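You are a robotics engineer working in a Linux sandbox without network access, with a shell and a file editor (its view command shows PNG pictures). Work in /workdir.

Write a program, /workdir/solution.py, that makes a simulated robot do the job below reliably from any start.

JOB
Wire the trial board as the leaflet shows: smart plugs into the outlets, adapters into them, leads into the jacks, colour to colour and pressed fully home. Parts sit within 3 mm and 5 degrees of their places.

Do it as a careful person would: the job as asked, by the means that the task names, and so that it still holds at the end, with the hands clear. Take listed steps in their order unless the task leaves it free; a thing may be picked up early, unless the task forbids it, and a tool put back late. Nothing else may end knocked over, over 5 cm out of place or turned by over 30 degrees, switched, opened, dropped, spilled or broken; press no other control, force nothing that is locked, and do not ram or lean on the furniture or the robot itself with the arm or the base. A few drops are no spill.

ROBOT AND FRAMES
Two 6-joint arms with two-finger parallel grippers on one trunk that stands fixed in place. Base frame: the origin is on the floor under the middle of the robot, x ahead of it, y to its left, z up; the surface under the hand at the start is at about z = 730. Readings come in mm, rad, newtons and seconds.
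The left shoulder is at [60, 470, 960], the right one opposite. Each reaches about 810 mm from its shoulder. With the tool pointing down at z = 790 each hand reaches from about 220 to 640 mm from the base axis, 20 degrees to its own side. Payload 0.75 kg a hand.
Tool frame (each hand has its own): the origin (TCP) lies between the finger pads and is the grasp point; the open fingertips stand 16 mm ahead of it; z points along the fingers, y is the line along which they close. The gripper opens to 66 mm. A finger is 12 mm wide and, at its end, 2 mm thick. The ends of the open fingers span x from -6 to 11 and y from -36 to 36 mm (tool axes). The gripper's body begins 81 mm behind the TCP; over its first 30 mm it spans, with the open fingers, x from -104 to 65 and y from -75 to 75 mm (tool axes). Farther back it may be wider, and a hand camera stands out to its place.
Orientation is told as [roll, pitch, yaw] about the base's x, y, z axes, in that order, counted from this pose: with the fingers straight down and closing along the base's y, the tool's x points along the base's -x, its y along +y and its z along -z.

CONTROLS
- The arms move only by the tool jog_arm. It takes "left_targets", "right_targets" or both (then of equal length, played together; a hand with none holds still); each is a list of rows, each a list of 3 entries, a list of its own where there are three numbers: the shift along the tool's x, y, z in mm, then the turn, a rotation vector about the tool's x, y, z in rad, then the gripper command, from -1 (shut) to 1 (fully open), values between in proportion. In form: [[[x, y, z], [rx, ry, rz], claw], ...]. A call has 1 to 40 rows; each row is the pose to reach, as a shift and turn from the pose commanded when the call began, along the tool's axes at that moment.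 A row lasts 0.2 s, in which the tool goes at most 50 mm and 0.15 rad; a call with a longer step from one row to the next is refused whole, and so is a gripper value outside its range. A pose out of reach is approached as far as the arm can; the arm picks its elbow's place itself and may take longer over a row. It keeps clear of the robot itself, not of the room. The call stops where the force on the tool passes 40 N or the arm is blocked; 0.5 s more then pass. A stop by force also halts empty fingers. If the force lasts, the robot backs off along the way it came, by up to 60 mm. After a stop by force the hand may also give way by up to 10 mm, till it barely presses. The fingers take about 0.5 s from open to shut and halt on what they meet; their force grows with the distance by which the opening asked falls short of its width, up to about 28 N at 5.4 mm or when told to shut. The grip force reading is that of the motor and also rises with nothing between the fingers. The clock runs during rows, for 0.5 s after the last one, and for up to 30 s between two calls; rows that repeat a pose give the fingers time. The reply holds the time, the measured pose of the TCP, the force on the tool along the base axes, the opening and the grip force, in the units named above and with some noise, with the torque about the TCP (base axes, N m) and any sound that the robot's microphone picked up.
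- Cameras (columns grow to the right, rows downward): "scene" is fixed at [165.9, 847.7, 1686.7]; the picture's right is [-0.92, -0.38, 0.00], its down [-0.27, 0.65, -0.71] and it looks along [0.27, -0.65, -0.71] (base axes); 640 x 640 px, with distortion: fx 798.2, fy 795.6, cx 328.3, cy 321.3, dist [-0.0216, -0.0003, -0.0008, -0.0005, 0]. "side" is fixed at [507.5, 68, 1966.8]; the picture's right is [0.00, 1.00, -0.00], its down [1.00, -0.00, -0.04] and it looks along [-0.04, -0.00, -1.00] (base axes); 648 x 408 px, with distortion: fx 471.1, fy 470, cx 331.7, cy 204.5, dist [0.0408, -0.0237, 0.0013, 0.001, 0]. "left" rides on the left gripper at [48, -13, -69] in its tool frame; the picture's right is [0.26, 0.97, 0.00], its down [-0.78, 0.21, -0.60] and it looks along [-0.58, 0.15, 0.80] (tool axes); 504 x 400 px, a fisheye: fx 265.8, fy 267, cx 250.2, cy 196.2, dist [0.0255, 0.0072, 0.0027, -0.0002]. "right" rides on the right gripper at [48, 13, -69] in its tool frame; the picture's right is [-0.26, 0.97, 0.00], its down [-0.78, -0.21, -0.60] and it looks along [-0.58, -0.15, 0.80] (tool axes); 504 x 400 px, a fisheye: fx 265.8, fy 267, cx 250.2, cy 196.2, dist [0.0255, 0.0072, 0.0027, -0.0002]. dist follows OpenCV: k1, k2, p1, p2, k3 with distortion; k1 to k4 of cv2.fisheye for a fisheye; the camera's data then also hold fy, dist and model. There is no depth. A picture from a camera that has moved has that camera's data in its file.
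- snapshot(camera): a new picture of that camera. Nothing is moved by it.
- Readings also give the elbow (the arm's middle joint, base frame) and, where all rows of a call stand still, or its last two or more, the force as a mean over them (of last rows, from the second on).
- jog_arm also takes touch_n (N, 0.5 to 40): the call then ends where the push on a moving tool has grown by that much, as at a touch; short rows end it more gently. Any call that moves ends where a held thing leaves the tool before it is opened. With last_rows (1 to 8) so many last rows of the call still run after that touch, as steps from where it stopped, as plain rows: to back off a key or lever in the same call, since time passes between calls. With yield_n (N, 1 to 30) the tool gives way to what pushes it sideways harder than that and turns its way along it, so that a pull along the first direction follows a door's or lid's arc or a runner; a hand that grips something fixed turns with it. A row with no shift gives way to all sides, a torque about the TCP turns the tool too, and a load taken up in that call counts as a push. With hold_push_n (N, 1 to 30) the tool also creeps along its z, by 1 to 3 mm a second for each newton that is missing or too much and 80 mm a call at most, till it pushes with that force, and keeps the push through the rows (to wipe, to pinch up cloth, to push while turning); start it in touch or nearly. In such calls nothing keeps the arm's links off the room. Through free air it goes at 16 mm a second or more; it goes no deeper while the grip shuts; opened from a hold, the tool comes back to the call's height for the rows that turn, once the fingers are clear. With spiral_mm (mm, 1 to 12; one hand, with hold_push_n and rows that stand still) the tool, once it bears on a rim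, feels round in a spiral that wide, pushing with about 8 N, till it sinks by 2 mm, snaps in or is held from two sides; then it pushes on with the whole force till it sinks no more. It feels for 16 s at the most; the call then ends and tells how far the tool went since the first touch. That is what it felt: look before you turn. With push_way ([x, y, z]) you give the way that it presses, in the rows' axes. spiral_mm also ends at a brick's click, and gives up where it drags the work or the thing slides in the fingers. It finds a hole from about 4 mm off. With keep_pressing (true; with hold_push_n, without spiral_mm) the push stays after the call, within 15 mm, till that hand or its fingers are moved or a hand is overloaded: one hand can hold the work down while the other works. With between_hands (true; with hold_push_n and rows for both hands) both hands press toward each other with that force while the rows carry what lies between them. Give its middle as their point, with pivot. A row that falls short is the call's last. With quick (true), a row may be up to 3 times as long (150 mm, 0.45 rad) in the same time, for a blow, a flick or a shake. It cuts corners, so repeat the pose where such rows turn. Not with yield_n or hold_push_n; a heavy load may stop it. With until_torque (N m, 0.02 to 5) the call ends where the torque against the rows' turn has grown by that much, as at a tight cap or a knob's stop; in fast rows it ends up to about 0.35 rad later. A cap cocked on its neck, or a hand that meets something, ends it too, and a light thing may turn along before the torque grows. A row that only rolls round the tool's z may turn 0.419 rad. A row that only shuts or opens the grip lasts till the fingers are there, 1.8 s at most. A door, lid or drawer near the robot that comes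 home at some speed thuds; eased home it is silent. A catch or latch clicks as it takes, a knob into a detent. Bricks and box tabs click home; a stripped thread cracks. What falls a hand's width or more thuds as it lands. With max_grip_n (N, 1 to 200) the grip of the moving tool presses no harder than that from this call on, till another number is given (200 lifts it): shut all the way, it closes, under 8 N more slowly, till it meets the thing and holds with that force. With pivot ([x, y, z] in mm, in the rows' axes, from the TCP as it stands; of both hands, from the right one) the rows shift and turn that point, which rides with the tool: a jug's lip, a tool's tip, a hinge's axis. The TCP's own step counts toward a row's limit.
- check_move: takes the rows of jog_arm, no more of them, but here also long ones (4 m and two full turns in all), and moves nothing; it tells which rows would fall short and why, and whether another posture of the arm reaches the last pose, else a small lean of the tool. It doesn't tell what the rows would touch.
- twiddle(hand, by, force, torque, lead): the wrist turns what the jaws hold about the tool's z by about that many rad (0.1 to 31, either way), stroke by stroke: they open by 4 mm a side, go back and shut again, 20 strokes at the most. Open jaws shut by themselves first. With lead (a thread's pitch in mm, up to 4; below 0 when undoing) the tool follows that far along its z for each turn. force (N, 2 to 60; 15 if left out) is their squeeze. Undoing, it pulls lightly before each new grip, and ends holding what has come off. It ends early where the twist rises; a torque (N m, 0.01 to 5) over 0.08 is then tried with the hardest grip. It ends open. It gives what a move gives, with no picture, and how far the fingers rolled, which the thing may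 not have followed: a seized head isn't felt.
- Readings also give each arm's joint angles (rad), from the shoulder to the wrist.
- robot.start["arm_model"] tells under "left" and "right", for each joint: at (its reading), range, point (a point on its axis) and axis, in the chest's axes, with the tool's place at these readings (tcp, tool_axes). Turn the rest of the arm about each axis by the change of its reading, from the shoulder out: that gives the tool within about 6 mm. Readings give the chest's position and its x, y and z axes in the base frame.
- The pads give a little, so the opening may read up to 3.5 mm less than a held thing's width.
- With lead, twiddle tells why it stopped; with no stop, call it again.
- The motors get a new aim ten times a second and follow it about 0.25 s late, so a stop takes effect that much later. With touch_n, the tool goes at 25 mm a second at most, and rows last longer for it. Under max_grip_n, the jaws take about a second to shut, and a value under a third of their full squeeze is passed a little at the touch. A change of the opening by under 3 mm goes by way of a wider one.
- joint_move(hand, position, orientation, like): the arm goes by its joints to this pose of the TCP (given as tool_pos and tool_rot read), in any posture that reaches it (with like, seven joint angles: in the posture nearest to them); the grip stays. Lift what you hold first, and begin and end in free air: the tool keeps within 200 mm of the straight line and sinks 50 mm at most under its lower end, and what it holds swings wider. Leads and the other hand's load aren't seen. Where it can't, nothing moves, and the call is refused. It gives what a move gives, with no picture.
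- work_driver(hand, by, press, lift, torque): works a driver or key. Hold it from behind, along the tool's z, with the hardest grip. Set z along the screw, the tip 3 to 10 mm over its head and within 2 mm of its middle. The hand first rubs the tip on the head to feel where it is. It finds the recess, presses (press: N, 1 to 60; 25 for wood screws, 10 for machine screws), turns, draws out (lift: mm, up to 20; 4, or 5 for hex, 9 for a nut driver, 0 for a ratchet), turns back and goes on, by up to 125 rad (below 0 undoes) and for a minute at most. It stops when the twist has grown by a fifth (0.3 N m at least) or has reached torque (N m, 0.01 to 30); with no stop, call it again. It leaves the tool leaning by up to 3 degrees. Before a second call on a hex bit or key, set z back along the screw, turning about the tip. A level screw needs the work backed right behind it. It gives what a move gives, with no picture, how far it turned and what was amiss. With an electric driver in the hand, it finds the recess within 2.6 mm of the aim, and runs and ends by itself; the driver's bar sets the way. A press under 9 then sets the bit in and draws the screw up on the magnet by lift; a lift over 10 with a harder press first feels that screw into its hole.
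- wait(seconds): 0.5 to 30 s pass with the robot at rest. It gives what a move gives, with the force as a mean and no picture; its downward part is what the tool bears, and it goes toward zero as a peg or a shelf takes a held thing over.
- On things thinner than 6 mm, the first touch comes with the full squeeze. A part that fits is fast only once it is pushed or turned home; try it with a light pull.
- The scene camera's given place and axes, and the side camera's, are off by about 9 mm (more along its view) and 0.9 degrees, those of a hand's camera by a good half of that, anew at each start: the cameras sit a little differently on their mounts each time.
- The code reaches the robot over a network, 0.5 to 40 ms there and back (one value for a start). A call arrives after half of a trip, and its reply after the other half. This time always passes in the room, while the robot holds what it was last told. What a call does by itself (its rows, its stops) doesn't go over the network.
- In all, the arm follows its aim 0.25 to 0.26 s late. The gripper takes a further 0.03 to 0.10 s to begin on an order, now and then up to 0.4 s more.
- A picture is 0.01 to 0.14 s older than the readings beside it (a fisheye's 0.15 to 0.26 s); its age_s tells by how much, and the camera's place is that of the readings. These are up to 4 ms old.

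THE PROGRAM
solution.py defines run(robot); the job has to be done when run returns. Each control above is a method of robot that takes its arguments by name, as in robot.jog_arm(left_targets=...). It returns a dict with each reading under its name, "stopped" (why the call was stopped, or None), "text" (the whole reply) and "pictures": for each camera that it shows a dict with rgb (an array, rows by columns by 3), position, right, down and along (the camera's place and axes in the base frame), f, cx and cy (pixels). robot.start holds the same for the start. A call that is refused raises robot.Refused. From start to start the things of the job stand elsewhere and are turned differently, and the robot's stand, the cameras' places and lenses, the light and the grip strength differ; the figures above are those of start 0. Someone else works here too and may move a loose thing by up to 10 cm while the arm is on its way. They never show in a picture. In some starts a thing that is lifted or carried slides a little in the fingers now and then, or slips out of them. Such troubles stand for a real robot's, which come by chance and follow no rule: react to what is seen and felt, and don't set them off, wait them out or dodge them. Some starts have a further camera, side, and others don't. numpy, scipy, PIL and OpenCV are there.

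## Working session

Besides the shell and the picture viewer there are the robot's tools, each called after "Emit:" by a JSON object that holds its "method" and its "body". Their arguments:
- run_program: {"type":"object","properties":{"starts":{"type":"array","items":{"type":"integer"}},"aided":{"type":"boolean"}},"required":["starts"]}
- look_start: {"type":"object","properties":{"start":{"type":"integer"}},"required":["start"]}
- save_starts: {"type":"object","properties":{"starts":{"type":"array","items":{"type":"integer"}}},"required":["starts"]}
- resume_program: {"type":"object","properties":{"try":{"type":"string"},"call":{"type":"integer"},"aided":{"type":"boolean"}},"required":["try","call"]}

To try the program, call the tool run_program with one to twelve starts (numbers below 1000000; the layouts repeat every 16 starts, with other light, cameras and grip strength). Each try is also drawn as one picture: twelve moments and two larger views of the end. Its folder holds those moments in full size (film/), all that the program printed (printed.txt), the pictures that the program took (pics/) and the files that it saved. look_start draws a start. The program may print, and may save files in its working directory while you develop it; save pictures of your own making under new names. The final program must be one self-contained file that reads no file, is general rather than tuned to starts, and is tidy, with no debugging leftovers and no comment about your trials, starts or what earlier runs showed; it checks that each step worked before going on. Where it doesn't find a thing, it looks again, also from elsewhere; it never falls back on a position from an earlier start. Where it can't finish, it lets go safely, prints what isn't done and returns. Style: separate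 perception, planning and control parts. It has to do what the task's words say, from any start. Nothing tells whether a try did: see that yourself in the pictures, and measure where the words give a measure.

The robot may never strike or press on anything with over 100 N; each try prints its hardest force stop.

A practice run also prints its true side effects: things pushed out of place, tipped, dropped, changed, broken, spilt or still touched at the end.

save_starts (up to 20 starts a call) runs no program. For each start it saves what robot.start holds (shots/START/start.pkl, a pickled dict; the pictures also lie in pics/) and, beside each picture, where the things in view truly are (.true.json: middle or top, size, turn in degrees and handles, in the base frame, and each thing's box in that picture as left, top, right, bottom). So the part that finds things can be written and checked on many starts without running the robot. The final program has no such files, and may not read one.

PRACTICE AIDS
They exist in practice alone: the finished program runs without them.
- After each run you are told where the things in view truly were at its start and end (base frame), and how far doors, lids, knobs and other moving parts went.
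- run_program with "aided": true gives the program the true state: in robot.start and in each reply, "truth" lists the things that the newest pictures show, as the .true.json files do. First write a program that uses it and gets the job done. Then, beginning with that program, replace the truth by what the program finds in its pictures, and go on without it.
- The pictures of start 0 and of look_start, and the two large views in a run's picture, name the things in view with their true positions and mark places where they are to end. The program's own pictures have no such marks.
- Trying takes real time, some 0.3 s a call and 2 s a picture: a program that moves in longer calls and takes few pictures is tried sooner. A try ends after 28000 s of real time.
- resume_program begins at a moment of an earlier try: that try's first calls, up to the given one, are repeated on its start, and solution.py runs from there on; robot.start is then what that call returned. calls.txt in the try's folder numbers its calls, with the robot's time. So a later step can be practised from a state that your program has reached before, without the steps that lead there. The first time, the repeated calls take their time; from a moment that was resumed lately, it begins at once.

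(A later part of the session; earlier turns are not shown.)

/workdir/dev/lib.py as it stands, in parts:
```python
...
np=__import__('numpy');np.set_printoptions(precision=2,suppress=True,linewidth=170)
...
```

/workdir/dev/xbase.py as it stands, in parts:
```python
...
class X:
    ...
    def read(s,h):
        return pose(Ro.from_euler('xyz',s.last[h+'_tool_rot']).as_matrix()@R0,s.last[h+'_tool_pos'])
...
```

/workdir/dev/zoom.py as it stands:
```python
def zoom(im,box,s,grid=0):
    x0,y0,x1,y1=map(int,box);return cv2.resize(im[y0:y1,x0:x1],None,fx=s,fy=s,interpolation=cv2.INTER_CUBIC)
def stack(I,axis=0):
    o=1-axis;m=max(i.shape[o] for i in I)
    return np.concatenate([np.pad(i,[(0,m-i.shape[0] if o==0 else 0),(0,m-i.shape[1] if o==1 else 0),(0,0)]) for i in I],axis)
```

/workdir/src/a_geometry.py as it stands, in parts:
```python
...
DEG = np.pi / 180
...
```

```bash
cd /workdir; find runs -name log.pkl | xargs ls -la | awk '{print $5,$9}' | tail -30; awk '$1>=421 && $1<=524' runs/018_start33/dbg.txt | grep -v 'home\|grasp q' | sed 's/  */ /g' | cut -c1-130 | head -120
```

```text
19804835 runs/003_start0/log.pkl
3402917 runs/004_start0/log.pkl
23127293 runs/005_start11/log.pkl
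23128351 runs/005_start14/log.pkl
23123363 runs/005_start5/log.pkl
23127381 runs/005_start9/log.pkl
3468626 runs/006_start0/log.pkl
9391358 runs/007_start1/log.pkl
9392094 runs/007_start10/log.pkl
9389608 runs/007_start11/log.pkl
9392350 runs/007_start12/log.pkl
9390657 runs/007_start15/log.pkl
9388434 runs/007_start3/log.pkl
9392749 runs/007_start4/log.pkl
9391361 runs/007_start7/log.pkl
9457174 runs/008_start0/log.pkl
12498358 runs/009_start0/log.pkl
18132686 runs/010_start0/log.pkl
26783604 runs/011_start0/log.pkl
30493847 runs/011_start5/log.pkl
27227349 runs/012_start12/log.pkl
24757690 runs/012_start9/log.pkl
20643052 runs/013_start0/log.pkl
28601921 runs/013_start5/log.pkl
27107601 runs/015_start5/log.pkl
421 board q0.94 n114 s13
421 fit green adapter q0.97 n219 sup0.79 x1 d [ 1.1 -0.6 0.5] [-0.1 0.4 -0.4] z810 roll-0
421 lie green adapter [ 0.9 -0.5 1.2] [ 0. 0.3 -0. ]
421 SEAT green adapter [ 0.9 -0.5 1.2] [ 0. 0.3 -0. ] seated snapped
421 LOCATE blue barrel plug
423 board q0.98 n107 s13
423 search blue ba q0.98 m48=48 red bar q0.97 m40=40 1s
423 PICK blue barrel plug left at [284.1 -63.3 741.8] y-95 up[ 0. -0.6 0.8] g[-17. 0. 15.2] pitch 23
425 fit blue barrel plug q0.96 n102 sup0.82 x8 d [-1.1 -6.8 8. ] [36.3 0.4 -2.5] z749 roll1
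428 fit blue barrel plug q0.96 n112 sup0.82 x4 d [-0.3 0.1 0.5] [ 0.5 -1.4 -0.2] z749 roll2
432 fit blue barrel plug q0.95 n55 sup0.51 x4 d [ 4. -0.1 1.6] [-0.1 -9.2 1.4] z774 roll-0
432 INSERT blue barrel plug left gap 11.5 grasp [ -0.2 -13.4 -1.4]
434 board None
434 board+ None
434 tip [-0.1 1.9] d 17.0 rot [ 0. -0.2 -0.3] F [ 1.6 -3.8 3.3] snaps 6
438 board None
438 board+ None
438 tip [ 0.6 -0.1] d 6.1 rot [0. 0.3 0.1] F [-14.6 17.6 3.7] snaps 6
442 board None
442 board+ None
442 tip [0.3 1.3] d 2.9 rot [-0.3 -0. -0.2] F [-14.5 19.2 1.8] snaps 6
446 board None
446 board+ None
446 tip [-1.6 -1.9] d 2.7 rot [ 0.1 -0.1 -0.2] F [-14.8 18.7 2.8] snaps 6
450 board None
450 board+ None
450 tip [0.5 1.9] d 3.1 rot [ 0. -0.1 0.1] F [-14.6 18.4 2.5] snaps 6
452 board q0.89 n311 s23
452 tip [ 3.6 -9.9] d 2.9 rot [ 0.1 1.2 -0.4] F [-15.2 20.2 0.8] snaps 6
452 press 4
454 board q0.87 n312 s24
454 tip [ 3.4 -10.5] d 1.6 rot [-0.1 1.1 -0.6] F [-3.4 -1.8 2.9] snaps 6
456 fit blue barrel plug q0.97 n60 sup0.71 x4 d [ 0.1 -0.3 -0.1] [-0.2 -1.8 -0.7] z771 roll0
460 board None
460 board+ None
460 tip [ 0.2 -0.6] d 5.1 rot [-0. 0.3 0.1] F [-15.2 18.9 2.7] snaps 6
462 board q0.86 n322 s25
462 tip [ 6. -10.3] d 1.4 rot [ 0. 1.5 -0.5] F [-18.2 19.5 2.3] snaps 6
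462 press 4
464 board q0.86 n323 s26
464 tip [ 5.9 -10.5] d 1.3 rot [-0. 1.4 -0.4] F [-8. 4.5 3.2] snaps 6
466 fit blue barrel plug q0.95 n59 sup0.81 x4 d [ 0.1 -0.1 -0.3] [-0.4 0.2 -0. ] z771 roll-0
470 board None
470 board+ None
470 tip [-0.3 -1. ] d 6.8 rot [-0.6 0. 0.1] F [-14.4 20.1 1.6] snaps 6
474 board None
474 board+ None
474 tip [0.1 1.4] d 2.5 rot [-0.7 -0.4 0.1] F [-14.3 19.2 0.6] snaps 6
478 board None
478 board+ None
478 tip [-0.1 -1.2] d 3.0 rot [-0.8 0.1 -0.1] F [-14.7 18.2 1.8] snaps 6
480 board q0.88 n322 s23
480 tip [ 4.8 -10.1] d 2.8 rot [-0.3 1.4 -0.5] F [-16.3 19.5 2.7] snaps 6
480 press 4
482 board q0.87 n318 s24
482 tip [ 4.8 -11.4] d 1.2 rot [-0.2 1. -0.6] F [ 3.7 -11.2 3. ] snaps 6
484 fit blue barrel plug q0.97 n61 sup0.79 x4 d [-0. -0.1 0.4] [-0.3 -1.6 -0.3] z772 roll-0
488 board None
488 board+ None
488 tip [ 0.7 -0. ] d 4.9 rot [-0.5 0.5 0.2] F [-16.3 19.7 1.4] snaps 6
492 board None
492 board+ None
492 tip [1.4 0.4] d 4.6 rot [-0.4 0.5 -0. ] F [-16.7 19.6 2.7] snaps 6
496 board None
496 board+ None
496 tip [ 0.3 -0.7] d 3.1 rot [-0.4 0.2 0.2] F [-15.4 18.5 1.9] snaps 6
499 board None
499 board+ None
499 tip [0.1 0.7] d 3.4 rot [-0.6 0. 0.1] F [-16.6 18.9 0.8] snaps 6
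501 board q0.87 n303 s26
501 tip [ 5.2 -8.7] d 1.2 rot [-0.5 1.2 -0.3] F [-10.7 10.9 2. ] snaps 6
501 press 4
503 board q0.84 n296 s25
503 tip [ 4. -9.9] d 1.0 rot [-0.5 1.4 -0.5] F [ 2. -7.6 3. ] snaps 6
505 fit blue barrel plug q0.99 n60 sup0.83 x4 d [ 0.9 0.5 -1.1] [ 0.6 -2.8 -0.1] z769 roll0
508 board None
508 board+ None
508 tip [ 1.2 -0.5] d 5.5 rot [-0.2 -0. -0.1] F [-17.3 19.7 1.6] snaps 6
510 board q0.81 n304 s27
510 tip [ 7.1 -9.5] d 1.5 rot [ 0.4 1.4 -0.4] F [-10.5 11.6 1.6] snaps 6
510 press 4
512 board q0.84 n293 s28
512 tip [ 8.3 -14.1] d 0.3 rot [ 0.3 1.1 -0.4] F [ 8.8 -13.1 2.2] snaps 6
514 fit blue barrel plug q0.96 n61 sup0.85 x4 d [ 0.2 0.1 -0.2] [ 0.1 -0.5 0. ] z771 roll0
517 board None
517 board+ None
517 tip [-1.6 -0.5] d 5.7 rot [-0.2 0.1 -0. ] F [-17.1 20.9 2.7] snaps 6
519 board q0.82 n299 s27
519 tip [ 3.9 -10.5] d 1.6 rot [0.6 1.7 0.3] F [-17.1 20.1 1.9] snaps 6
519 press 4
521 board q0.85 n268 s33
521 tip [ 8.7 -19.1] d -1.1 rot [ 0.7 0.9 -0.1] F [-5.3 4.2 -1.9] snaps 6
523 fit blue barrel plug q0.99 n59 sup0.84 x4 d [ 0.1 -0. -0. ] [ 0.1 -0.4 -0. ] z771 roll1
523 PRINT the blue barrel plug does not enter its socket
524 LAY_ASIDE 
```

View /workdir/runs/018_start33/film.png

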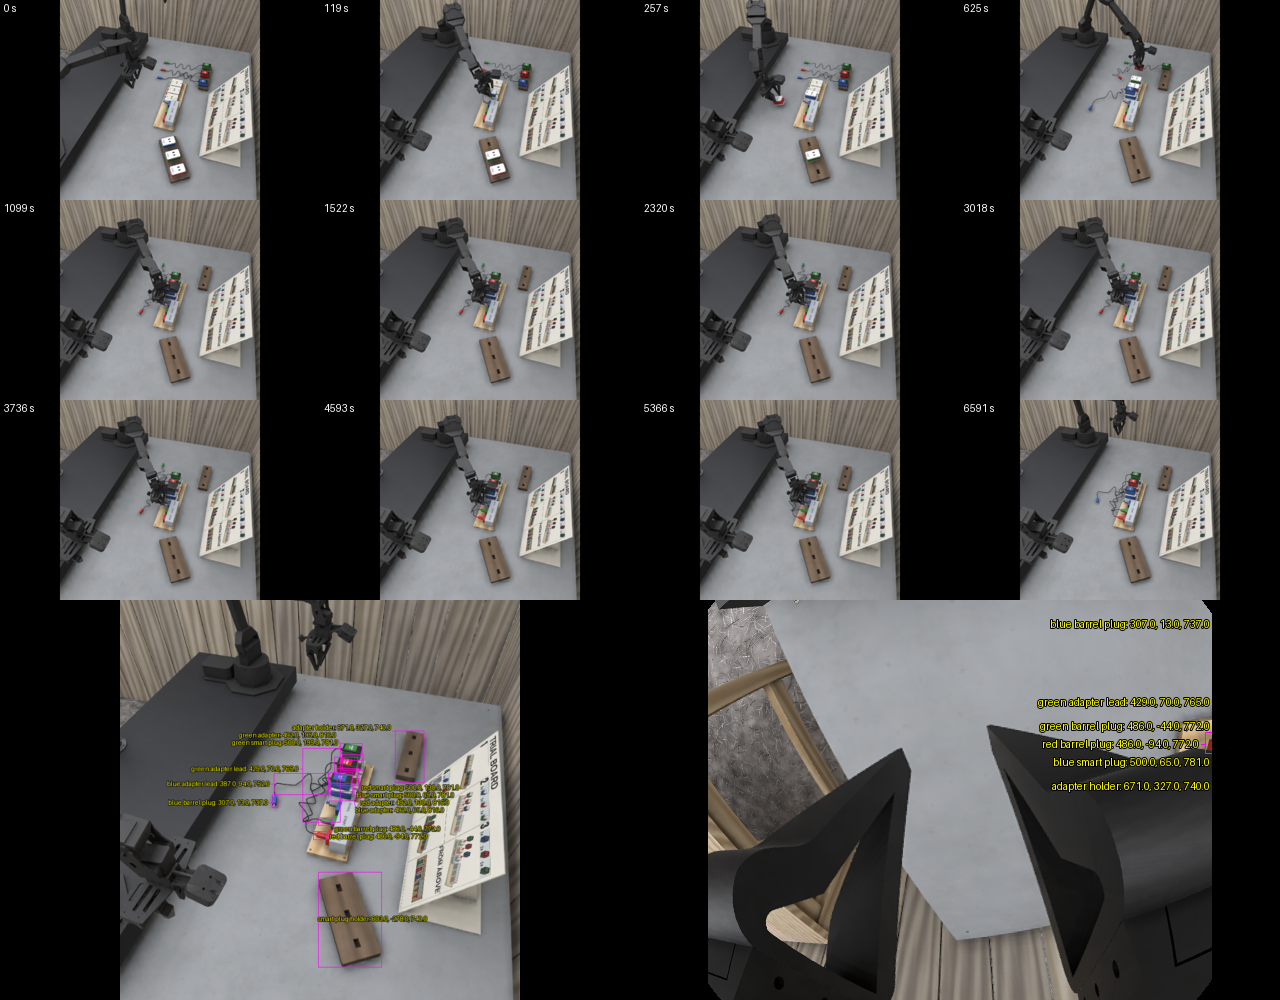

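```bash
cd /workdir; awk '$1<=421' runs/018_start33/dbg.txt | grep ' board\|INSERT\|PRINT\|PICK\|tip' | sed 's/  */ /g' | awk '{ if ($2=="board"||$2=="board+") {printf "%s%s:%s/%s/%s ", $1,($2=="board+"?"+":""),$3,$4,$5} else if ($2=="tip") {printf "T%s%s%s%s%s ",$3,$4,$5,$6,$7} else {printf "\n%s\n",substr($0,1,60)} }' | cut -c1-1100
```

```text
5:q0.81/n374/s0 7:q0.83/n620/s6 9:None// 12:q0.93/n265/s3 14:q0.98/n368/s1 16:None// 
16 PICK blue smart plug right at [ 566. -214.8 751.1] y32 up

31 PICK blue smart plug left at [286.2 46.4 744.4] y-60 up[-

40 INSERT blue smart plug left gap 35.1 grasp [ 0.6 -30. 1. 
42:q0.95/n379/s2 T[-4.2.2]d15.1rot 46:q0.93/n341/s5 T[-1.31.5]d1.4rot 50:q0.92/n347/s2 T[-2.92.1]d-0.2rot 54:q0.94/n350/s1 T[-0.3-1.6]d4.1rot 58:q0.94/n359/s0 T[-1.-1.4]d6.5rot 60:q0.88/n322/s0 T[0.5-0.1]d-6.1 62:q0.81/n316/s0 T[0.4-0.]d 64:q0.80/n313/s0 T[0.0.]d-14.1rot 66:q0.80/n315/s0 T[-0.10.1]d-14.2rot 68:q0.80/n316/s0 T[-0.20.1]d-14.2rot 70:q0.80/n317/s0 T[-0.20.]d-14.2 72:q0.80/n318/s0 T[-0.20.1]d-14.2rot 76:q0.93/n504/s2 
76 PICK blue smart plug left at [506.2 71.5 771.8] y0 up[-0.

84 PRINT the fingers did not close on the blue smart plug

84 PICK blue smart plug left at [506.4 73.5 771.8] y1 up[-0.

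91 INSERT blue smart plug left gap 35.2 grasp [ 0.8 -15.2 1.
92:q0.76/n422/s1 T[-0.3-0.1]d-14.7rot 94:q0.78/n430/s0 T[-0.20.2]d-15.4rot 96:q0.78/n431/s0 T[-0.30.2]d-15.7rot 98:q0.77/n428/s0 T[-0.30.1]d-15.8rot 
99 PRINT stopped in row 3 (left hand): the force on the tool
102:q0.90/n596/s2 
102 PICK red smart plug right at [ 640.8 -331.8 748.7] y32 u

119 PICK red smart plug left at [335.6 -3.8 743.7] y0 up[ 0.

128 INSERT red smart plug left gap 35.0 grasp [-1.2 -1.3 0.4
130:q0.89/n327/s1 T[-0.9-1.2]d22.1rot 134:q0.92/n283/s1 T[-0.61.5]d3.9rot 138:q0.92/n290/s0 T[-0.2.3]d1.2rot 142:q0.92/n298/s0 T[-0.5-1.3]d2.9rot 146:q0.92/n289/s0 T[-1.40.3]d4.1rot 148:q0.91/n270/s0 T[-0.40.1]d-5.2rot 150:q0.92/n250/s0 T[-0.50.1]d-15.6rot 154:q0.93/n384/s0 
154 PICK green smart plug right at [ 602.3 -270.7 750.2] y32

170 PICK green smart plug left at [337.5 2.5 744.2] y-1 up[ 

180 INSERT green smart plug left gap 34.9 grasp [2.8 5.1 1.8
182:q0.83/n133/s0 T[1.32.]d17.6 186:q0.89/n208/s0 T[0.11.5]d5.1rot 188:q0.87/n216/s0 T[0.4-0.3]d3.0 190:q0.92/n209/s0 T[-0.3-0.2]d-4.1rot 192:q0.94/n218/s0 T[-0.2-0.2]d-11.8rot 194:q0.92/n219/s0 T[-0.2-0.1]d-15.0rot 196:q0.92/n218/s0 T[-0.2-0.2]d-15.4rot 200:q0.89/n241/s0 
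200 PICK blue adapter left at [663.8 254.8 750.5] y-0 up[-0.

212 INSERT blue adapter left gap 29.6 grasp [ 0.5 -22.9 0.4]
214:q0.90/n388/s2 T[-1.2-1.1]d19.9rot 218:q0.90/n400/s1 T[-1.6-0.7]d2.7rot 222:q0.90/n402/s0 T[-2.40.4]d2.7rot 226:q0.89/n401/s0 T[-1.9-1.4]d3.1rot 230:q0.91/n395/s0 T[-1.52.]d3.7 232:q0.91/n394/s0 T[0.0.2]d-3.4rot 234:q0.92/n388/s0 T[-0.40.1]d-9.6rot 236:q0.92/n395/s1 T[-0.40.3]d-12.4rot 238:q0.91/n397/s0 T[-0.40.3]d-13.6rot 242:q0.92/n459/s0 244:q0.94/n207/s12 246:q0.94/n225/s13 248:q0.93/n130/s11 
248 PICK blue barrel plug left at [354.4 234.9 740.2] y155 u

263 PICK red adapter left at [662. 337.6 750.8] y1 up[-0. 0.

274 INSERT red adapter left gap 30.3 grasp [ -0.4 -15.9 -0.2
276:None// 276+:None// T[-0.9-0.5]d19.6rot 280:None// 280+:None// T[-0.8-1.2]d7.4rot 284:None// 284+:None// T[-0.8-0.6]d6.9rot 288:None// 288+:None// T[2.2-0.8]d6.8 292:None// 292+:None// T[0.1-0.6]d6.8 294:None// 294+:None// T[3.9-1.]d 
295 PRINT stopped in row 9 (left hand): the force on the too

300 INSERT red adapter left gap 30.3 grasp [ -1. -22.9 0.6]
302:None// 302+:None// T[-3.47.3]d6.9rot 306:None// 306+:None// T[-1.7-0.7]d7.0rot 310:None// 310+:None// T[0.5-0.4]d6.9 314:None// 314+:None// T[-3.3-0.4]d7.1rot 318:None// 318+:None// T[-1.8-0.4]d6.9rot 320:None// 320+:None// T[4.-0.8]d6.9 
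321 PRINT stopped in row 10 (left hand): the force on the to

326 PRINT stopped in row 4 (left hand): the force on the too

326 INSERT red adapter left gap 30.3 grasp [ -1. -28.3 0.9]
329:q0.71/n154/s31 T[-7.21.7]d4.0rot 333:q0.95/n86/s37 T[1.75.]d3.6 337:q0.93/n114/s31 T[-1.62.]d3.2 341:q0.91/n146/s30 T[-2.0.8]d-0.7rot 345:q0.95/n118/s24 T[-1.40.9]d4.1rot 347:q0.94/n147/s4 T[1.1-1.7]d-8.0 349:q0.94/n147/s4 T[0.2-0.1]d-13.5 353:q0.92/n221/s13 355:q0.94/n151/s4 
355 PICK red barrel plug left at [385.2 240.1 739.5] y50 up[

371 PICK red barrel plug right at [357.7 -63.6 742.5] y-94 u

387 PICK green adapter left at [659.9 426.2 750.6] y1 up[-0.

399 INSERT green adapter left gap 30.0 grasp [ -0.3 -15.7 -0
401:q0.89/n75/s24 T[-6.61.3]d12.9rot 405:q0.94/n71/s24 T[-0.80.]d3.3 409:q0.93/n70/s20 409+:q0.82/n422/s22 T[0.1-0.2]d2.0 411:q0.91/n71/s4 T[-0.10.2]d-3.4rot 413:q0.90/n67/s3 413+:q0.79/n360/s3 T[0.-0.]d-9.5 415:q0.91/n77/s2 T[0.20.3]d-9.7rot 417:q0.91/n65/s3 417+:q0.80/n348/s3 T[-0.20.1]d-13.1rot 421:q0.94/n114/s13 
```

```bash
cd /workdir; cat src/e_kinematics.py src/f_eyes.py; cat dev/state.py
```

```text
# =============================================================================
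# Perception: where the hands truly are
# =============================================================================

HANDS = ("left", "right")


class Linkage:
    """Kinematics of one arm, from the robot's own description; works on one posture or on many.

    The angles are those of waist, shoulder, elbow, forearm roll, wrist bend and wrist roll.
    """

    def __init__(self, start, hand):
        model = start["arm_model"][hand]
        joints = [i for i, (low, high) in enumerate(model["range"]) if high > low]
        chest = np.asarray(start["chest position"], float)
        points = np.asarray(model["point"], float)[joints] + chest
        tool_axes = Rotation.from_matrix(np.array(model["tool_axes"], float).T).as_matrix()
        tool = pose(tool_axes, np.asarray(model["tcp"], float) + chest)
        self.shoulder = points[1]
        self.upper_arm, self.forearm = norm(points[2] - points[1]), norm(points[4] - points[2])
        self.hand_length = norm(tool[:3, 3] - points[4])
        home = self.solve(tool)
        signs = np.sign(dot(self.chain(home)[2], np.asarray(model["axis"], float)[joints]))
        travel = (np.asarray(model["range"], float) - np.asarray(model["at"], float)[:, None])[joints]
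        self.limits = np.sort(home[:, None] + signs[:, None] * travel).T

    def chain(self, angles):
        """Tool pose, and each joint's point and axis."""
        waist, lean, elbow, roll, bend, spin = (angles[..., i, None] for i in range(6))
        out, side = np.cos(waist) * EX + np.sin(waist) * EY, np.cos(waist) * EY - np.sin(waist) * EX
        fore = np.sin(lean + elbow) * out + np.cos(lean + elbow) * EZ
        hinge = np.cos(roll) * side + np.sin(roll) * np.cross(fore, side)
        z = np.cos(bend) * fore + np.sin(bend) * np.cross(hinge, fore)
        y = np.cos(spin) * hinge + np.sin(spin) * np.cross(z, hinge)
        shoulder = self.shoulder + 0 * out
        elbow_point = shoulder + self.upper_arm * (np.sin(lean) * out + np.cos(lean) * EZ)
        wrist = elbow_point + self.forearm * fore
        T = np.zeros(angles.shape[:-1] + (4, 4))
        T[..., :3, :] = np.stack([np.cross(y, z), y, z, wrist + self.hand_length * z], -1)
        T[..., 3, 3] = 1
        return (T, np.stack([shoulder, shoulder, elbow_point, wrist, wrist, wrist], -2),
                np.stack([EZ + 0 * out, side, side, fore, hinge, z], -2))

    def forward(self, angles):
        return self.chain(angles)[0]

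    def jacobian(self, angles):
        """The tool's twist, in its own axes, for a turn of each joint."""
        T, points, axes = self.chain(angles)
        return np.hstack([np.cross(axes, T[:3, 3] - points) @ T[:3, :3], axes @ T[:3, :3]]).T

    def to_wrist(self, T):
        return T[..., :3, 3] - self.hand_length * T[..., :3, 2] - self.shoulder

    def spare_reach(self, T):
        return self.upper_arm + self.forearm - norm(self.to_wrist(T))

    def solve(self, T):
        """Angles for a pose; for one out of reach, those of the stretched arm."""
        a, b, wrist = self.upper_arm, self.forearm, self.to_wrist(T)
        distance = np.clip(norm(wrist), 50, a + b)
        waist = np.arctan2(wrist[..., 1], wrist[..., 0])
        lean = (np.arctan2(norm(wrist[..., :2]), wrist[..., 2])
                - np.arccos(np.clip((a * a + distance ** 2 - b * b) / (2 * a * distance), -1, 1)))
        elbow = np.arccos(np.clip((distance ** 2 - a * a - b * b) / (2 * a * b), -1, 1))
        angles = np.stack([waist, lean, elbow] + [0 * waist] * 3, -1)
        axes = self.chain(angles)[2]
        side, fore, y, z = axes[..., 1, :], axes[..., 3, :], T[..., :3, 1], T[..., :3, 2]
        roll = np.arctan2(dot(z, side), dot(z, np.cross(side, fore)))
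        hinge = np.cos(roll)[..., None] * side + np.sin(roll)[..., None] * np.cross(fore, side)
        angles[..., 3], angles[..., 4] = roll, np.arccos(np.clip(dot(z, fore), -1, 1))
        angles[..., 5] = np.arctan2(dot(y, np.cross(z, hinge)), dot(y, hinge))
        return angles

    def loads(self, angles):
        """Rough torque (N m) of the arm's own weight on each joint."""
        T, points, axes = self.chain(angles)
        elbow, wrist = points[..., 2, :], points[..., 4, :]
        torque = 0
        for joints, middle in ((2, (self.shoulder + elbow) / 2), (3, (elbow + wrist) / 2),
                               (6, 0.6 * wrist + 0.4 * T[..., :3, 3])):
            torque += dot(np.cross(middle[..., None, :] - points, -0.008 * EZ), axes) * (np.arange(6) < joints)
        return torque


class ArmModel:
    """Turns read angles into the true pose of the tool: joint offsets, sag under load and a tool offset."""

    DOUBT = np.r_[np.array([1.5, 1.5, 2, 2, 2, 3]) * DEG, 1e-6, 0.003, 0.004, 0.01, 0.01, 1e-6, 2, 2, 2, np.full(3, 0.7 * DEG)]

    def __init__(self, start, hand):
        self.linkage = Linkage(start, hand)
        self.errors = np.zeros(len(self.DOUBT))

    def bent(self, angles):
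        return angles + self.errors[:6] + self.errors[6:12] * self.linkage.loads(angles)

    def tool(self, angles):
        return self.linkage.forward(self.bent(angles)) @ twist_pose(self.errors[12:])

    def angles(self, tool):
        true = self.linkage.solve(tool @ inv(twist_pose(self.errors[12:])))
        rough = true - self.errors[:6]
        return rough - self.errors[6:12] * self.linkage.loads(rough)

    def slopes(self, angles):
        """The tool's twist for a change of each error."""
        jacobian = self.linkage.jacobian(self.bent(angles))
        return np.hstack([jacobian, jacobian * self.linkage.loads(angles), np.eye(6)])


class Calibration:
    """Both arms' errors and the board's place on the table, from all sightings of the board."""

    UNMODELLED = spread(0.6, 0.2)
    SIZE = len(ArmModel.DOUBT)
    PLANAR = [0, 1, 5]

    def __init__(self, start):
        self.arms = {hand: ArmModel(start, hand) for hand in HANDS}
        self.board = None
        self.sightings = []
        self.prior = 1 / np.r_[ArmModel.DOUBT, ArmModel.DOUBT, 200, 200, 1] ** 2
        self.covariance = np.diag(1 / self.prior)

    def block(self, hand):
        first = HANDS.index(hand) * self.SIZE
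        return slice(first, first + self.SIZE)

    def slopes(self, hand, angles, tool):
        """Change of the board's pose as this tool should see it, for each unknown."""
        slopes = np.zeros((6, len(self.prior)))
        slopes[:, self.block(hand)] = -adjoint(inv(self.board) @ tool) @ self.arms[hand].slopes(angles)
        slopes[:, -3:] = np.eye(6)[:, self.PLANAR]
        return slopes

    def tool_doubt(self, hand, angles):
        slopes, block = self.arms[hand].slopes(angles), self.block(hand)
        return slopes @ self.covariance[block, block] @ slopes.T + self.UNMODELLED

    def board_doubt(self, hand, angles):
        tool = self.arms[hand].tool(angles)
        slopes = self.slopes(hand, angles, tool)
        return slopes @ self.covariance @ slopes.T + carry_spread(self.UNMODELLED, tool, self.board)

    def add(self, hand, angles, seen, covariance):
        """Takes in the board's pose as seen from the tool at these angles."""
        if self.board is None:
            T = self.arms[hand].tool(angles) @ seen
            self.board = shift(T[0, 3], T[1, 3], TABLE_Z) @ turn(EZ, heading(T))
        weight = np.linalg.inv(covariance + carry_spread(self.UNMODELLED, np.eye(4), seen))
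        self.sightings = self.sightings[:16] + self.sightings[16:][-24:] + [(hand, angles, seen, weight)]
        for _ in range(3 if len(self.sightings) < 12 else 1):
            self.improve()

    def improve(self):
        values = np.r_[self.arms["left"].errors, self.arms["right"].errors, 0, 0, 0]
        normal, pull = np.diag(self.prior), -self.prior * values
        for hand, angles, seen, weight in self.sightings:
            tool = self.arms[hand].tool(angles)
            miss, slopes = pose_twist(inv(self.board) @ tool @ seen), self.slopes(hand, angles, tool)
            weight = weight * min(1.0, 5 / np.sqrt(miss @ weight @ miss + 1e-9))
            normal += slopes.T @ weight @ slopes
            pull += slopes.T @ weight @ miss
        self.covariance = np.linalg.inv(normal)
        step = self.covariance @ pull
        for hand in HANDS:
            self.arms[hand].errors += step[self.block(hand)]
        self.board = self.board @ shift(*step[-3:-1]) @ turn(EZ, step[-1])


class View:
    """A hand camera's picture, with the poses of the camera and of the fingers that stand in it."""

    def __init__(self, eye, picture, gap):
        self.hand = eye.hand
        self.photo = Photo(picture, eye.glare)
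        self.angles = eye.model.linkage.solve(told_camera_pose(picture) @ inv(eye.told_mount))
        self.model, self.mount = eye.model, eye.mount
        self.finger_shape = fingers_shape(int(round(np.clip(gap, 0, 66))))
        self.place()
        self.photo.hide(self.camera, [self.fingers])

    def place(self):
        """Works the poses out from the arm's model as it is now."""
        self.tool = self.model.tool(self.angles)
        self.camera = self.tool @ self.mount
        self.fingers = (self.finger_shape, self.tool)


class Eye:
    """A hand camera. Its place on the hand is measured from where it sees the open fingers."""

    def __init__(self, robot, hand, model):
        self.robot, self.hand, self.model = robot, hand, model
        self.told_mount = inv(read_tool_pose(robot.start, hand)) @ told_camera_pose(robot.start["pictures"][hand])
        self.mount, self.mount_count = self.told_mount, 0.0
        self.glare, self.glare_weight = USUAL_GLARE, 25.0

    def snapshot(self):
        return self.robot.snapshot(camera=self.hand)["pictures"][self.hand]

    def look(self, gap):
        return View(self, self.snapshot(), gap)

    def measure_mount(self, picture):
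        guess = inv(self.told_mount)
        fit = Fit(Photo(picture, self.glare), np.eye(4), [(fingers_shape(66), guess)], 0,
                  carry_spread(spread(5, 0.6), np.eye(4), guess), reaches=(30, 15, 6, 3))
        if fit.quality > 0.6:
            count = fit.count * fit.quality ** 8
            self.mount_count += count
            self.mount = blend(self.mount, inv(fit.pose), count / self.mount_count)

    def measure_glare(self, fit):
        glare, weight = fit.glare()
        self.glare_weight += weight
        self.glare += (np.clip(glare, -0.2, 1.2) - self.glare) * weight / self.glare_weight


def get_state(J,start):
    import copy
    def plain(o,skip=()): return {k:v for k,v in o.__dict__.items() if k not in skip and (isinstance(v,(np.ndarray,float,int,bool,list,type(None),np.generic)) and k not in('load',))}
    C=J.world.calibration
    s=dict(start);s['pictures']={h:{**start['pictures'][h],'rgb':np.zeros((1,1,3),np.uint8)} for h in HANDS};s.pop('truth',None)
    return copy.deepcopy(dict(start=s,cal=plain(C),errors={h:C.arms[h].errors for h in HANDS},parts=[plain(p) for p in J.world.parts],
        hands={h:dict(hand=plain(H),arm=plain(H.arm),eye=plain(H.eye),load=H.load and J.world.parts.index(H.load)) for h,H in J.hands.items()}))
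def from_state(robot,S):
    robot.start=S['start'];J=Job(robot);C=J.world.calibration;C.__dict__.update(S['cal'])
    for p,d in zip(J.world.parts,S['parts']): p.__dict__.update(d)
    for h,H in J.hands.items():
        d=S['hands'][h];C.arms[h].errors=S['errors'][h];H.__dict__.update(d['hand']);H.arm.__dict__.update(d['arm']);H.eye.__dict__.update(d['eye']);H.load=None if d['load'] is None else J.world.parts[d['load']]
    return J
```

```bash
cd /workdir; cat dev/lib.py; cat > dev/q1.py <<'E'
exec(open('/workdir/dev/lib.py').read())
import glob
for f in sorted(glob.glob(sys.argv[1]+'/ckpt_*.pkl'),key=lambda s:int(s.split('_')[-1][:-4])):
    S=pickle.load(open(f,'rb'))
    for h in ['left']:
        a=S['hands'][h]['arm'];print(f.split('/')[-1],h,np.round(a['posture'],2),np.round(a['angles'],2),'err',np.round(S['errors'][h][:6]/DEG,1),np.round(S['errors'][h][12:15],1),len(S['cal']['sightings']))
print(S['start']['arm_model']['left']['range'])
E
timeout 100 python3 dev/q1.py runs/018_start33 2>&1 | tail -20; sed -n 240,250p runs/018_start33/calls.txt
```

```text
import sys,pickle,glob,json,time,os
np=__import__('numpy');np.set_printoptions(precision=2,suppress=True,linewidth=170)
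for f in sorted(glob.glob('/workdir/src/*.py')): exec(compile(open(f).read(),f,'exec'))
exec(open('/workdir/dev/zoom.py').read())
def overlay(pic,items,s=2,box=None):
    """items: (outline, view)"""
    im=cv2.cvtColor(np.ascontiguousarray(pic['rgb']),cv2.COLOR_RGB2BGR)
    box=box or (0,0,im.shape[1],im.shape[0])
    z=zoom(im,box,s,grid=0)
    for o,view in items:
        if not len(o): continue
        o.search(view,4);g,t=o.match(np.zeros(len(o)),1.5)
        for p,tt in zip(o.origin,t):
            q=(p-box[:2]+.5)*s-.5
            cv2.circle(z,(int(round(q[0]*8)),int(round(q[1]*8))),8,(0,255,255) if tt>.25 else (255,0,255),-1,cv2.LINE_AA,3)
    return z
class FakeRobot:
    def __init__(s,L): s.start=L['start']
def truth_of(L):
    T={}
    def add(t):
        t=t['things'] if isinstance(t,dict) and 'things' in t else t
        for x in t: T[x['name']]=x
    add(L['start'].get('truth',[]))
    for e in L['log']:
        if 'reply' in e: add(e['reply'].get('truth',[]))
    return T
def pics_of(L):
    last=L['start']
    for e in L['log']:
        if e['name']=='snapshot':
            h=e['kw']['camera']
            if h in HANDS: yield h,e['reply']['pictures'][h],last[h+'_finger_gap'],e
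        elif 'reply' in e and 'left_finger_gap' in e['reply']: last=e['reply']
ckpt_16.pkl left [ 0.14 -0.24  0.    2.14  0.03  1.23  0.11] [-0.14 -0.05  1.95 -0.03  1.23 -0.11] err [ 0.7 -0.4  0.4  0.5 -0.8 -0.8] [-3.  -1.5 -2.4] 4
ckpt_102.pkl left [ 0.84  0.82  0.    1.02 -0.22  1.09  0.93] [-0.84  1.01  0.83  0.22  1.09 -0.93] err [ 0.6 -0.8  0.6  0.4 -0.1 -0.7] [-5.5 -1.3 -2.5] 12
ckpt_154.pkl left [0.65 0.83 0.   1.02 0.02 1.24 0.63] [-0.65  1.02  0.83 -0.02  1.24 -0.63] err [ 0.6 -1.1  1.   0.2 -0.  -0.8] [-6.5 -1.2 -2.9] 18
ckpt_200.pkl left [ 0.56  0.71  0.    1.24 -0.01  1.18  0.55] [-0.56  0.91  1.05  0.01  1.18 -0.55] err [ 0.6 -1.2  0.7  0.2  0.1 -0.8] [-6.5 -1.1 -3.2] 22
ckpt_263.pkl left [1.13 0.92 0.   1.02 0.03 1.14 2.49] [-1.13  1.11  0.83 -0.03  1.14 -2.49] err [ 0.6 -0.2  2.  -0.1 -0.1 -0.9] [-5.3 -2.4 -3.7] 31
ckpt_387.pkl left [ 0.15 -0.22  0.    2.11  0.01  1.24  0.13] [-0.15 -0.03  1.92 -0.01  1.24 -0.13] err [ 0.9  0.1  2.9 -0.4 -0.4 -0.4] [-3.8 -0.6 -4.8] 38
ckpt_421.pkl left [ 0.63  0.49  0.    1.53 -0.18  0.9   0.72] [-0.63  0.69  1.34  0.18  0.89 -0.72] err [ 0.7  0.1  2.8 -0.4 -0.6 -0.4] [-3.2 -0.1 -3.7] 41
ckpt_1557.pkl left [ 0.16 -0.23  0.    2.12  0.    1.24  0.13] [-0.16 -0.03  1.92 -0.01  1.24 -0.13] err [ 1.2  0.2  2.2 -0.4 -0.6 -0.4] [-3.2 -0.7 -3.1] 41
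ckpt_1587.pkl left [ 0.16 -0.23  0.    2.12  0.    1.24  0.13] [-0.16 -0.03  1.92 -0.01  1.24 -0.13] err [ 0.9  0.6  3.  -0.3 -0.7 -0.5] [-3.8  0.1 -1.5] 41
ckpt_1679.pkl left [ 0.16 -0.25  0.    2.14  0.01  1.24  0.12] [-0.15 -0.05  1.95 -0.01  1.24 -0.12] err [ 0.6  0.1  0.9  0.5  0.5 -1.4] [-5.2 -3.  -3.9] 41
[[-3.05433, 3.05433], [-1.81514, 1.22173], [0.0, 0.0], [0.03491, 3.10669], [-3.05433, 3.05433], [-1.8326, 2.19911], [-3.05433, 3.05433]]
240 483.8 s jog_arm
241 485.8 s jog_arm
242 485.8 s snapshot
243 492.1 s jog_arm
244 492.2 s snapshot
245 495.1 s jog_arm
246 495.1 s snapshot
247 503.5 s jog_arm
248 503.5 s snapshot
249 509.1 s jog_arm
250 509.2 s snapshot
```

```bash
cd /workdir; cat src/h_planner.py
```

```text
# =============================================================================
# Planning: grasps, hand-overs and paths
# =============================================================================

APPROACH = 45.0  # a grasp is looked at from this far back along the fingers
SPARE_OPENING = 18.0
# Where, in the board's axes, the barrel plugs are laid so that their leads fan out.
LANES = {"blue": (-200, -220, 0), "red": (-230, -55, 0), "green": (-185, -30, 0)}


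def hand_points(gap):
    """Points on the fingers, the gripper's body and the camera, in the tool's axes."""
    depths, sections = [-81, -35, 18], np.array([[-26, 29, 6.6, 24.5], [-21, 29, 4.7, 24], [-1, 8, 0, 1]])
    points = []
    for z in (18, 12, 6, 0, -8, -16, -25, -35, -48, -62):
        back, front, inner, outer = (np.interp(z, depths, column) for column in sections.T)
        points += [(x, side * (gap / 2 + y), z) for side in (1, -1)
                   for x, y in ((back, outer), ((back + front) / 2, outer), (front, outer), (front, inner), (back, inner))]
    return np.r_[points, box_points([(-104, -75, -140), (65, 75, -81)], (6, 6, 2)),
                 box_points([(35, -32, -81), (68, 32, -62)], (2, 3, 2))]


def looking_pose(position, pitch, yaw=0.0):
    """Tool pose with the fingers leaning ahead by 'pitch' degrees and the camera behind them."""
    return pose(rot_exp(EZ * yaw * DEG) @ rot_exp(-EY * pitch * DEG) @ TOOL_DOWN, position)


@lru_cache(maxsize=None)
def grasps_of(kind):
    """Tool poses in a part's axes, and the width that each grips."""
    poses, widths = [], []
    for axis, point in kind.pinches:
        for y in (axis, -axis):
            for angle in np.arange(48) * 7.5 * DEG:
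                z = rot_exp(axis * angle) @ EX
                rot = np.column_stack([np.cross(y, z), y, z])
                poses.append(pose(rot, point - rot @ kind.pad))
                widths.append(axis @ (kind.case[1] - kind.case[0]))
    return np.array(poses), np.array(widths)


def unrolled(kind, grasp):
    """The grasp as it would be had the plug not rolled between the fingers."""
    return turn(EX, -np.arctan(grasp[2, 1] / grasp[1, 1])) @ grasp if kind.rolls else grasp


def squared(kind, grasp):
    """The grasp as it is once the pads have turned the part flat against them and centred it."""
    axis = max((side * axis for axis, _ in kind.pinches for side in (1, -1)), key=lambda axis: axis @ grasp[:3, 1])
    z = unit(np.cross(grasp[:3, 0], axis))
    rot, point = np.column_stack([np.cross(axis, z), axis, z]), apply(grasp, kind.pad)
    return pose(rot, point - (point - kind.middle) @ axis * axis - rot @ kind.pad)


def heights(poses, points):
    """For each pose: how far above the table each of the points rides."""
    return poses[:, 2, :3] @ points.T + poses[:, 2, 3:] - TABLE_Z


def posture_cost(model, tools):
    """How awkward each tool pose is for an arm; infinite where it can't be had."""
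    linkage = model.linkage
    angles, spare = model.angles(tools), linkage.spare_reach(tools)
    room = np.minimum(angles - linkage.limits[0], linkage.limits[1] - angles).min(-1)
    tilt = np.arccos(np.clip(-tools[..., 2, 2], -1, 1))
    cost = (2 * np.maximum(1 - spare / 45, 0) ** 2 + (tilt / (45 * DEG)) ** 4 + 0.1 * tilt
            + 3 * np.maximum(0.6 - angles[..., 4], 0) + 2 * np.maximum(0.4 - room, 0) + 6 * np.maximum(1 - room / 0.12, 0) ** 2
            + 0.03 * angles[..., 5] ** 2)
    return np.where((spare > 7) & (room > 0.005) & (angles[..., 4] > 0.2) & (tilt < 58 * DEG), cost, np.inf)


def viewpoints(world, point):
    """Hands and tool poses from which to look aslant at a point: the easiest first, each from another side."""
    tools = np.array([looking_pose(point, pitch, yaw) @ shift(z=-115) for pitch in (5, 20, 35, 50) for yaw in range(-90, 91, 30)])
    tools = tools[Obstacles(world, leads=True).clearance(tools, hand_points(66)) > 12]
    costs = [posture_cost(world.calibration.arms[hand], tools) + (tools[:, 2, 2] < -0.98) for hand in HANDS]
    chosen = []
    for hand, index in zip(*np.unravel_index(np.argsort(costs, None), np.shape(costs))):
        if np.isfinite(costs[hand][index]) and all(norm(tools[index, :3, 2] - tool[:3, 2]) > 0.33 for _, tool in chosen):
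            chosen.append((HANDS[hand], tools[index]))
    return chosen[:3]


def free_spots(world, part):
    """Places on the bare table between the arms."""
    xs, ys = (range(270, 391, 30), range(-230, 141, 30)) if part.kind.rolls else (range(290, 441, 35), range(-120, 121, 40))
    spots = np.array([shift(x, y, 0) for x in xs for y in ys])
    room = Obstacles(world, part, leads=True).clearance(spots, np.array([[0, 0, TABLE_Z + 5]]), table=False)
    spots = spots[room > min(55 if part.kind.rolls else 85, room.max() - 15)]
    if not part.kind.rolls:
        return spots[::max(1, len(spots) // 9)]
    wishes = (apply(world.board, LANES[part.colour])[:2], (320, -20))
    nearest = np.concatenate([np.argsort(norm(spots[:, :2, 3] - wish))[:6] for wish in wishes])
    return spots[list(dict.fromkeys(nearest))]


def off_lane(world, part, poses):
    """How far a barrel plug lies from the free spot that is nearest to its lane."""
    return norm(poses[..., :2, 3] - free_spots(world, part)[0, :2, 3])


def lead_angles(world, part, poses):
    """For a barrel plug: its bearing from its adapter, counted round the robot's side, and its turn away from that."""
    away = poses[:, :3, 3] - apply(world.board @ OUTLETS[part.colour], (HANGING_LEAD[1, 0], 0, 0))
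    bearing = np.arctan2(away[:, 1], away[:, 0]) % (2 * np.pi)
    return bearing, wrap(heading(poses) - bearing)


def wound_yaw(model, tools):
    """The tools' yaws, counted on as the wrist turns."""
    out = tools[:, :3, 3] - model.linkage.shoulder
    waist = np.arctan2(out[:, 1], out[:, 0])
    return waist + wrap(np.arctan2(-tools[:, 0, 1], tools[:, 1, 1]) - waist)


def uprighted(tool):
    """The tool's rotation with its lean brought down to a slight one."""
    axis = np.cross(tool[:3, 2], -EZ)
    return rot_exp(unit(axis) * max(np.arcsin(norm(axis)) - 12 * DEG, 0)) @ tool[:3, :3]


def laying_pose(world, part, model, tool, points):
    """A tool pose that brings the points, however they ride with it, down onto the bare table."""
    upright = pose(uprighted(tool))[None]
    poses = headed(moved_by(upright, (2 - heights(upright, points).min()) * EZ), range(0, 360, 30))
    tools = (free_spots(world, part)[:, None] @ poses).reshape(-1, 4, 4)
    return tools[(posture_cost(model, tools) - 0.3 * tools[:, :3, 1] @ tool[:3, 1]).argmin()]


class GraspPlan:
    """The cheapest way to get one part into its socket, with stops on the table for a new grip if need be."""

    STOP = 2.0
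    SNARL = 7.0  # for a turn of a barrel plug that would wind its lead round the fingers

    def __init__(self, world, part, anyhow):
        self.world, self.part, self.kind = world, part, part.kind
        self.models = [world.calibration.arms[hand] for hand in HANDS]
        self.obstacles = Obstacles(world, part)
        self.grasps, self.widths = grasps_of(part.kind)
        rests = self.kind.rests + self.kind.falls * (anyhow and not self.kind.rolls)
        self.stations = (free_spots(world, part)[:, None] @ headed(rests, range(0, 360, 20))).reshape(-1, 4, 4)
        at_station = self.rest_cost(self.stations, self.grasps, self.widths, thrifty=True)
        self.to_go = self.seat_cost(self.grasps, self.widths)
        self.toll = self.STOP + 0.5 * (1 - self.stations[:, 0, 0])
        if self.kind.rolls:
            astray = 1 - np.exp(-(off_lane(world, part, self.stations) / 60) ** 2)
            self.toll = self.STOP + (1 + 2 * part.in_the_way) * astray + lead_angles(world, part, self.stations)[1] ** 2 / 2
        for _ in range(2):
            self.station_to_go = (at_station + self.to_go[:, None]).min((0, 2)) + self.toll
            self.by_station = (at_station + self.station_to_go[:, None]).min(1)
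            self.to_go = np.minimum(self.to_go, self.by_station)

    def path_cost(self, paths, widths, thrifty=False):
        """For each hand and each row of tool poses: the worst posture, or infinite where anything is in the way."""
        cost = np.full((len(HANDS), len(paths)), np.inf)
        upright = np.flatnonzero(paths[:, 0, 2, 2] < -0.5)
        for hand, model in enumerate(self.models):
            cost[hand, upright] = posture_cost(model, paths[upright]).max(1)
        for width in np.unique(widths):
            rows = np.flatnonzero(np.isfinite(cost.min(0)) & (widths == width))
            points = hand_points(width + SPARE_OPENING)
            height = (heights(paths[rows, 0], points) - 10 * (points[:, 2] < -50)).min(1)
            cost[:, rows[height <= -1]], rows = np.inf, rows[height > -1]
            if len(rows):
                checked = paths[rows, :2 if thrifty else 3].reshape(-1, 4, 4)
                points = points[ConvexHull(points).vertices] if thrifty else points
                room = self.obstacles.clearance(checked, points, table=False).reshape(len(rows), -1).min(1)
                cost[:, rows] += np.where(room > 0, 2 * np.maximum(1 - room / 8, 0), np.inf)
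        return cost

    def rest_cost(self, places, grasps, widths, thrifty=False):
        """Cost of taking the part from each place, or of leaving it there, for each hand and grasp."""
        tools = (places[:, None] @ grasps).reshape(-1, 4, 4)
        paths = np.stack([tools, tools @ shift(z=-APPROACH), moved_by(tools, 25 * EZ)], 1)
        cost = self.path_cost(paths, np.tile(widths, len(places)), thrifty).reshape(len(HANDS), len(places), -1)
        if self.kind.rolls:
            wanted = np.add(*lead_angles(self.world, self.part, places))[:, None] - np.where(grasps[:, 1, 1] > 0, 2, 1) * np.pi
            for hand, model in enumerate(self.models):
                cost[hand] += self.SNARL * (np.abs(wound_yaw(model, tools).reshape(wanted.shape) - wanted) > np.pi)
        off_middle = norm(grasps[:, :3, :3] @ self.kind.pad + grasps[:, :3, 3] - self.kind.middle)
        return cost + 0.01 * off_middle + (off_middle / 25) ** 4

    def seat_cost(self, grasps, widths):
        """Cost of the insertion for each hand and grasp; the camera has to look on from the robot's side."""
        socket = self.world.board @ self.part.socket()
        tools = socket @ grasps
        paths = np.stack([tools, tools @ shift(z=-APPROACH),
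                          moved_by(tools, -(self.kind.prong + 18) * socket[:3, :3] @ self.kind.way)], 1)
        pitch = np.arctan2(grasps[:, 0, 2], -grasps[:, 2, 2])
        usable = (grasps[:, 1, 1] > 0.9) & (pitch > -20 * DEG)
        lever = norm(np.cross(grasps[:, :3, :3] @ self.kind.pad + grasps[:, :3, 3] - self.kind.pinches[0][1], self.kind.way))
        cost = 0.5 * ((pitch - 15 * DEG) / (30 * DEG)) ** 2 + (lever / 13) ** 2
        return self.path_cost(paths, widths) + np.where(usable, cost, np.inf)

    def cost_from(self, place, to_go):
        return self.rest_cost(place[None], self.grasps, self.widths)[:, 0] + to_go

    def cheapest(self, cost, grasps, widths):
        """The hand, grasp and width of the least cost, shunning what has failed before."""
        for name, failed in self.part.failed_grasps:
            cost[HANDS.index(name)] += 1.5 * (norm((grasps - failed)[:, :3, :3].reshape(-1, 9)) < 0.25)
        hand, grasp = np.unravel_index(cost.argmin(), cost.shape)
        if not np.isfinite(cost[hand, grasp]):
            raise Trouble("no way to grasp the " + self.part.name)
        return HANDS[hand], grasps[grasp], widths[grasp]

    def pick(self, place):
        """The hand, grasp and width with which to take the part from this place."""
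        self.obstacles = Obstacles(self.world, self.part)
        if self.part.plugged:
            cost = self.seat_cost(self.grasps, self.widths)
        else:
            cost = self.cost_from(self.kind.levelled(place), self.by_station if self.part.in_the_way else self.to_go)
        return self.cheapest(cost, self.grasps, self.widths)

    def snatch(self, place):
        """Like pick, for a part in a tight spot: any grasp, if need be askew, that gets it out of there."""
        place, kind = self.kind.levelled(place), self.kind
        upright = (place @ self.grasps)[:, 2, 2] < -0.4
        leans, twists, lifts = (grid.ravel() for grid in np.meshgrid((0, 12, -12, 24, -24), (0, 20, -20, 40, -40), (0, 2.5, 5)))
        changes = np.array([shift(*kind.pad) @ turn(EZ, twist * DEG) @ turn(EX, lean * DEG) @ shift(*-kind.pad) @ shift(z=-lift)
                            for lean, twist, lift in zip(leans, twists, lifts)])
        grasps, widths = (self.grasps[upright, None] @ changes).reshape(-1, 4, 4), np.repeat(self.widths[upright], len(changes))
        cost = np.tile((leans / 20) ** 2 + (twists / 30) ** 2 + lifts / 5, upright.sum())
        for width in np.unique(widths):
            points = hand_points(width + SPARE_OPENING) @ grasps[widths == width, :3, :3].swapaxes(1, 2) + grasps[widths == width, None, :3, 3]
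            inside = ((points > kind.case[0] - 2) & (points < kind.case[1] + 2)).all(-1).any(-1)
            cost[np.flatnonzero(widths == width)[inside]] = np.inf
        grasps, widths, cost = (array[np.isfinite(cost)] for array in (grasps, widths, cost))
        return self.cheapest(self.rest_cost(place[None], grasps, widths)[:, 0] + cost, grasps, widths)

    def next_stop(self, hand, grasp, width):
        """Where to put down the part that is held so, or None where it can go straight into its socket."""
        self.obstacles = Obstacles(self.world, self.part)
        row, grasps, widths = HANDS.index(hand), grasp[None], np.array([width])
        sunk = -heights(self.stations @ grasp, hand_points(width + SPARE_OPENING)).min(1)
        stops = moved_by(self.stations, np.clip(sunk, 0, 6)[:, None] * EZ)
        leaving = self.rest_cost(stops, grasps, widths)[row, :, 0] + np.maximum(sunk, 0) / 3
        likely = np.argsort(leaving + self.station_to_go)[:12]
        by_station = [leaving[i] + self.toll[i] + self.cost_from(self.stations[i], self.to_go).min() for i in likely]
        direct = np.inf if self.part.in_the_way else self.seat_cost(grasps, widths)[row, 0]
        if not np.isfinite(min(direct, *by_station)):
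            raise Trouble("no way to put down the " + self.part.name)
        return None if direct < min(by_station) + 1 else stops[likely[np.argmin(by_station)]]


def raised(linkage, tool, height):
    """The tool pose lifted to a height, and drawn toward the shoulder as far as the arm's reach asks."""
    tool = moved_by(tool, max(height - tool[2, 3], 0) * EZ)
    wrist, reach = linkage.to_wrist(tool), linkage.upper_arm + linkage.forearm - 12
    share = np.sqrt(max(reach ** 2 - wrist[2] ** 2, 0)) / norm(wrist[:2])
    return moved_by(tool, min(share - 1, 0) * wrist * (1, 1, 0))


def within_reach(linkage, tool):
    """The tool pose, leant about its fingertips as far as the arm's reach asks."""
    leant = np.array([tool @ turn(EY, angle * DEG) for angle in sorted(range(-24, 25, 2), key=abs)])
    return leant[np.minimum(linkage.spare_reach(leant), 5).argmax()]


def lead_detour(world, part, tool):
    """Tool poses that draw a lead round the board's end to the robot's side, lest it come to lie on the outlets."""
    x, y, _ = apply(inv(world.board), tool[:3, 3])
    if x < -130:
        return []
    low, high = BOARD_BOXES[0, :, 1] + (-60, 60)
    beside = max(y, high) if y > (low + high) / 2 else min(y, low)
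    spots = [(min(x, 20), beside)] * bool(beside != y) + [(-160, beside), (-175, part.socket()[1, 3])]
    return [pose(uprighted(tool), apply(world.board, (*spot, 95))) for spot in spots]


def route(model, obstacles, points, start, goal):
    """Postures that lead from one posture to another, going only as high as the obstacles ask."""
    ends = model.tool(np.array([start, goal]))
    end_room = obstacles.clearance(ends, points)
    best, best_lack = None, np.inf
    for height in (None, 790, 815, 840, 865, 890, 920, 960):
        path = [start, goal]
        if height:
            path[1:1] = [model.angles(raised(model.linkage, end, height)) for end in ends if end[2, 3] < height - 3]
        if norm(ends[0, :2, 3] - ends[1, :2, 3]) > 70 and max(height or 0, ends[:, 2, 3].min()) < 790:
            continue
        tools = model.tool(np.concatenate([np.linspace(a, b, int(np.abs(b - a).max() / 0.03) + 3) for a, b in zip(path, path[1:])]))
        from_ends = norm(tools[:, None, :2, 3] - ends[:, :2, 3])
        wanted = np.minimum((end_room - 3 + 0.2 * from_ends).min(1), 20)
        lack = (wanted - obstacles.clearance(tools, points)).max()
        if lack <= 0:
            return path[1:]
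        if lack < best_lack - 2:
            best, best_lack = path[1:], lack
    if best_lack > 15:
        raise Trouble("no free path")
    return best
```

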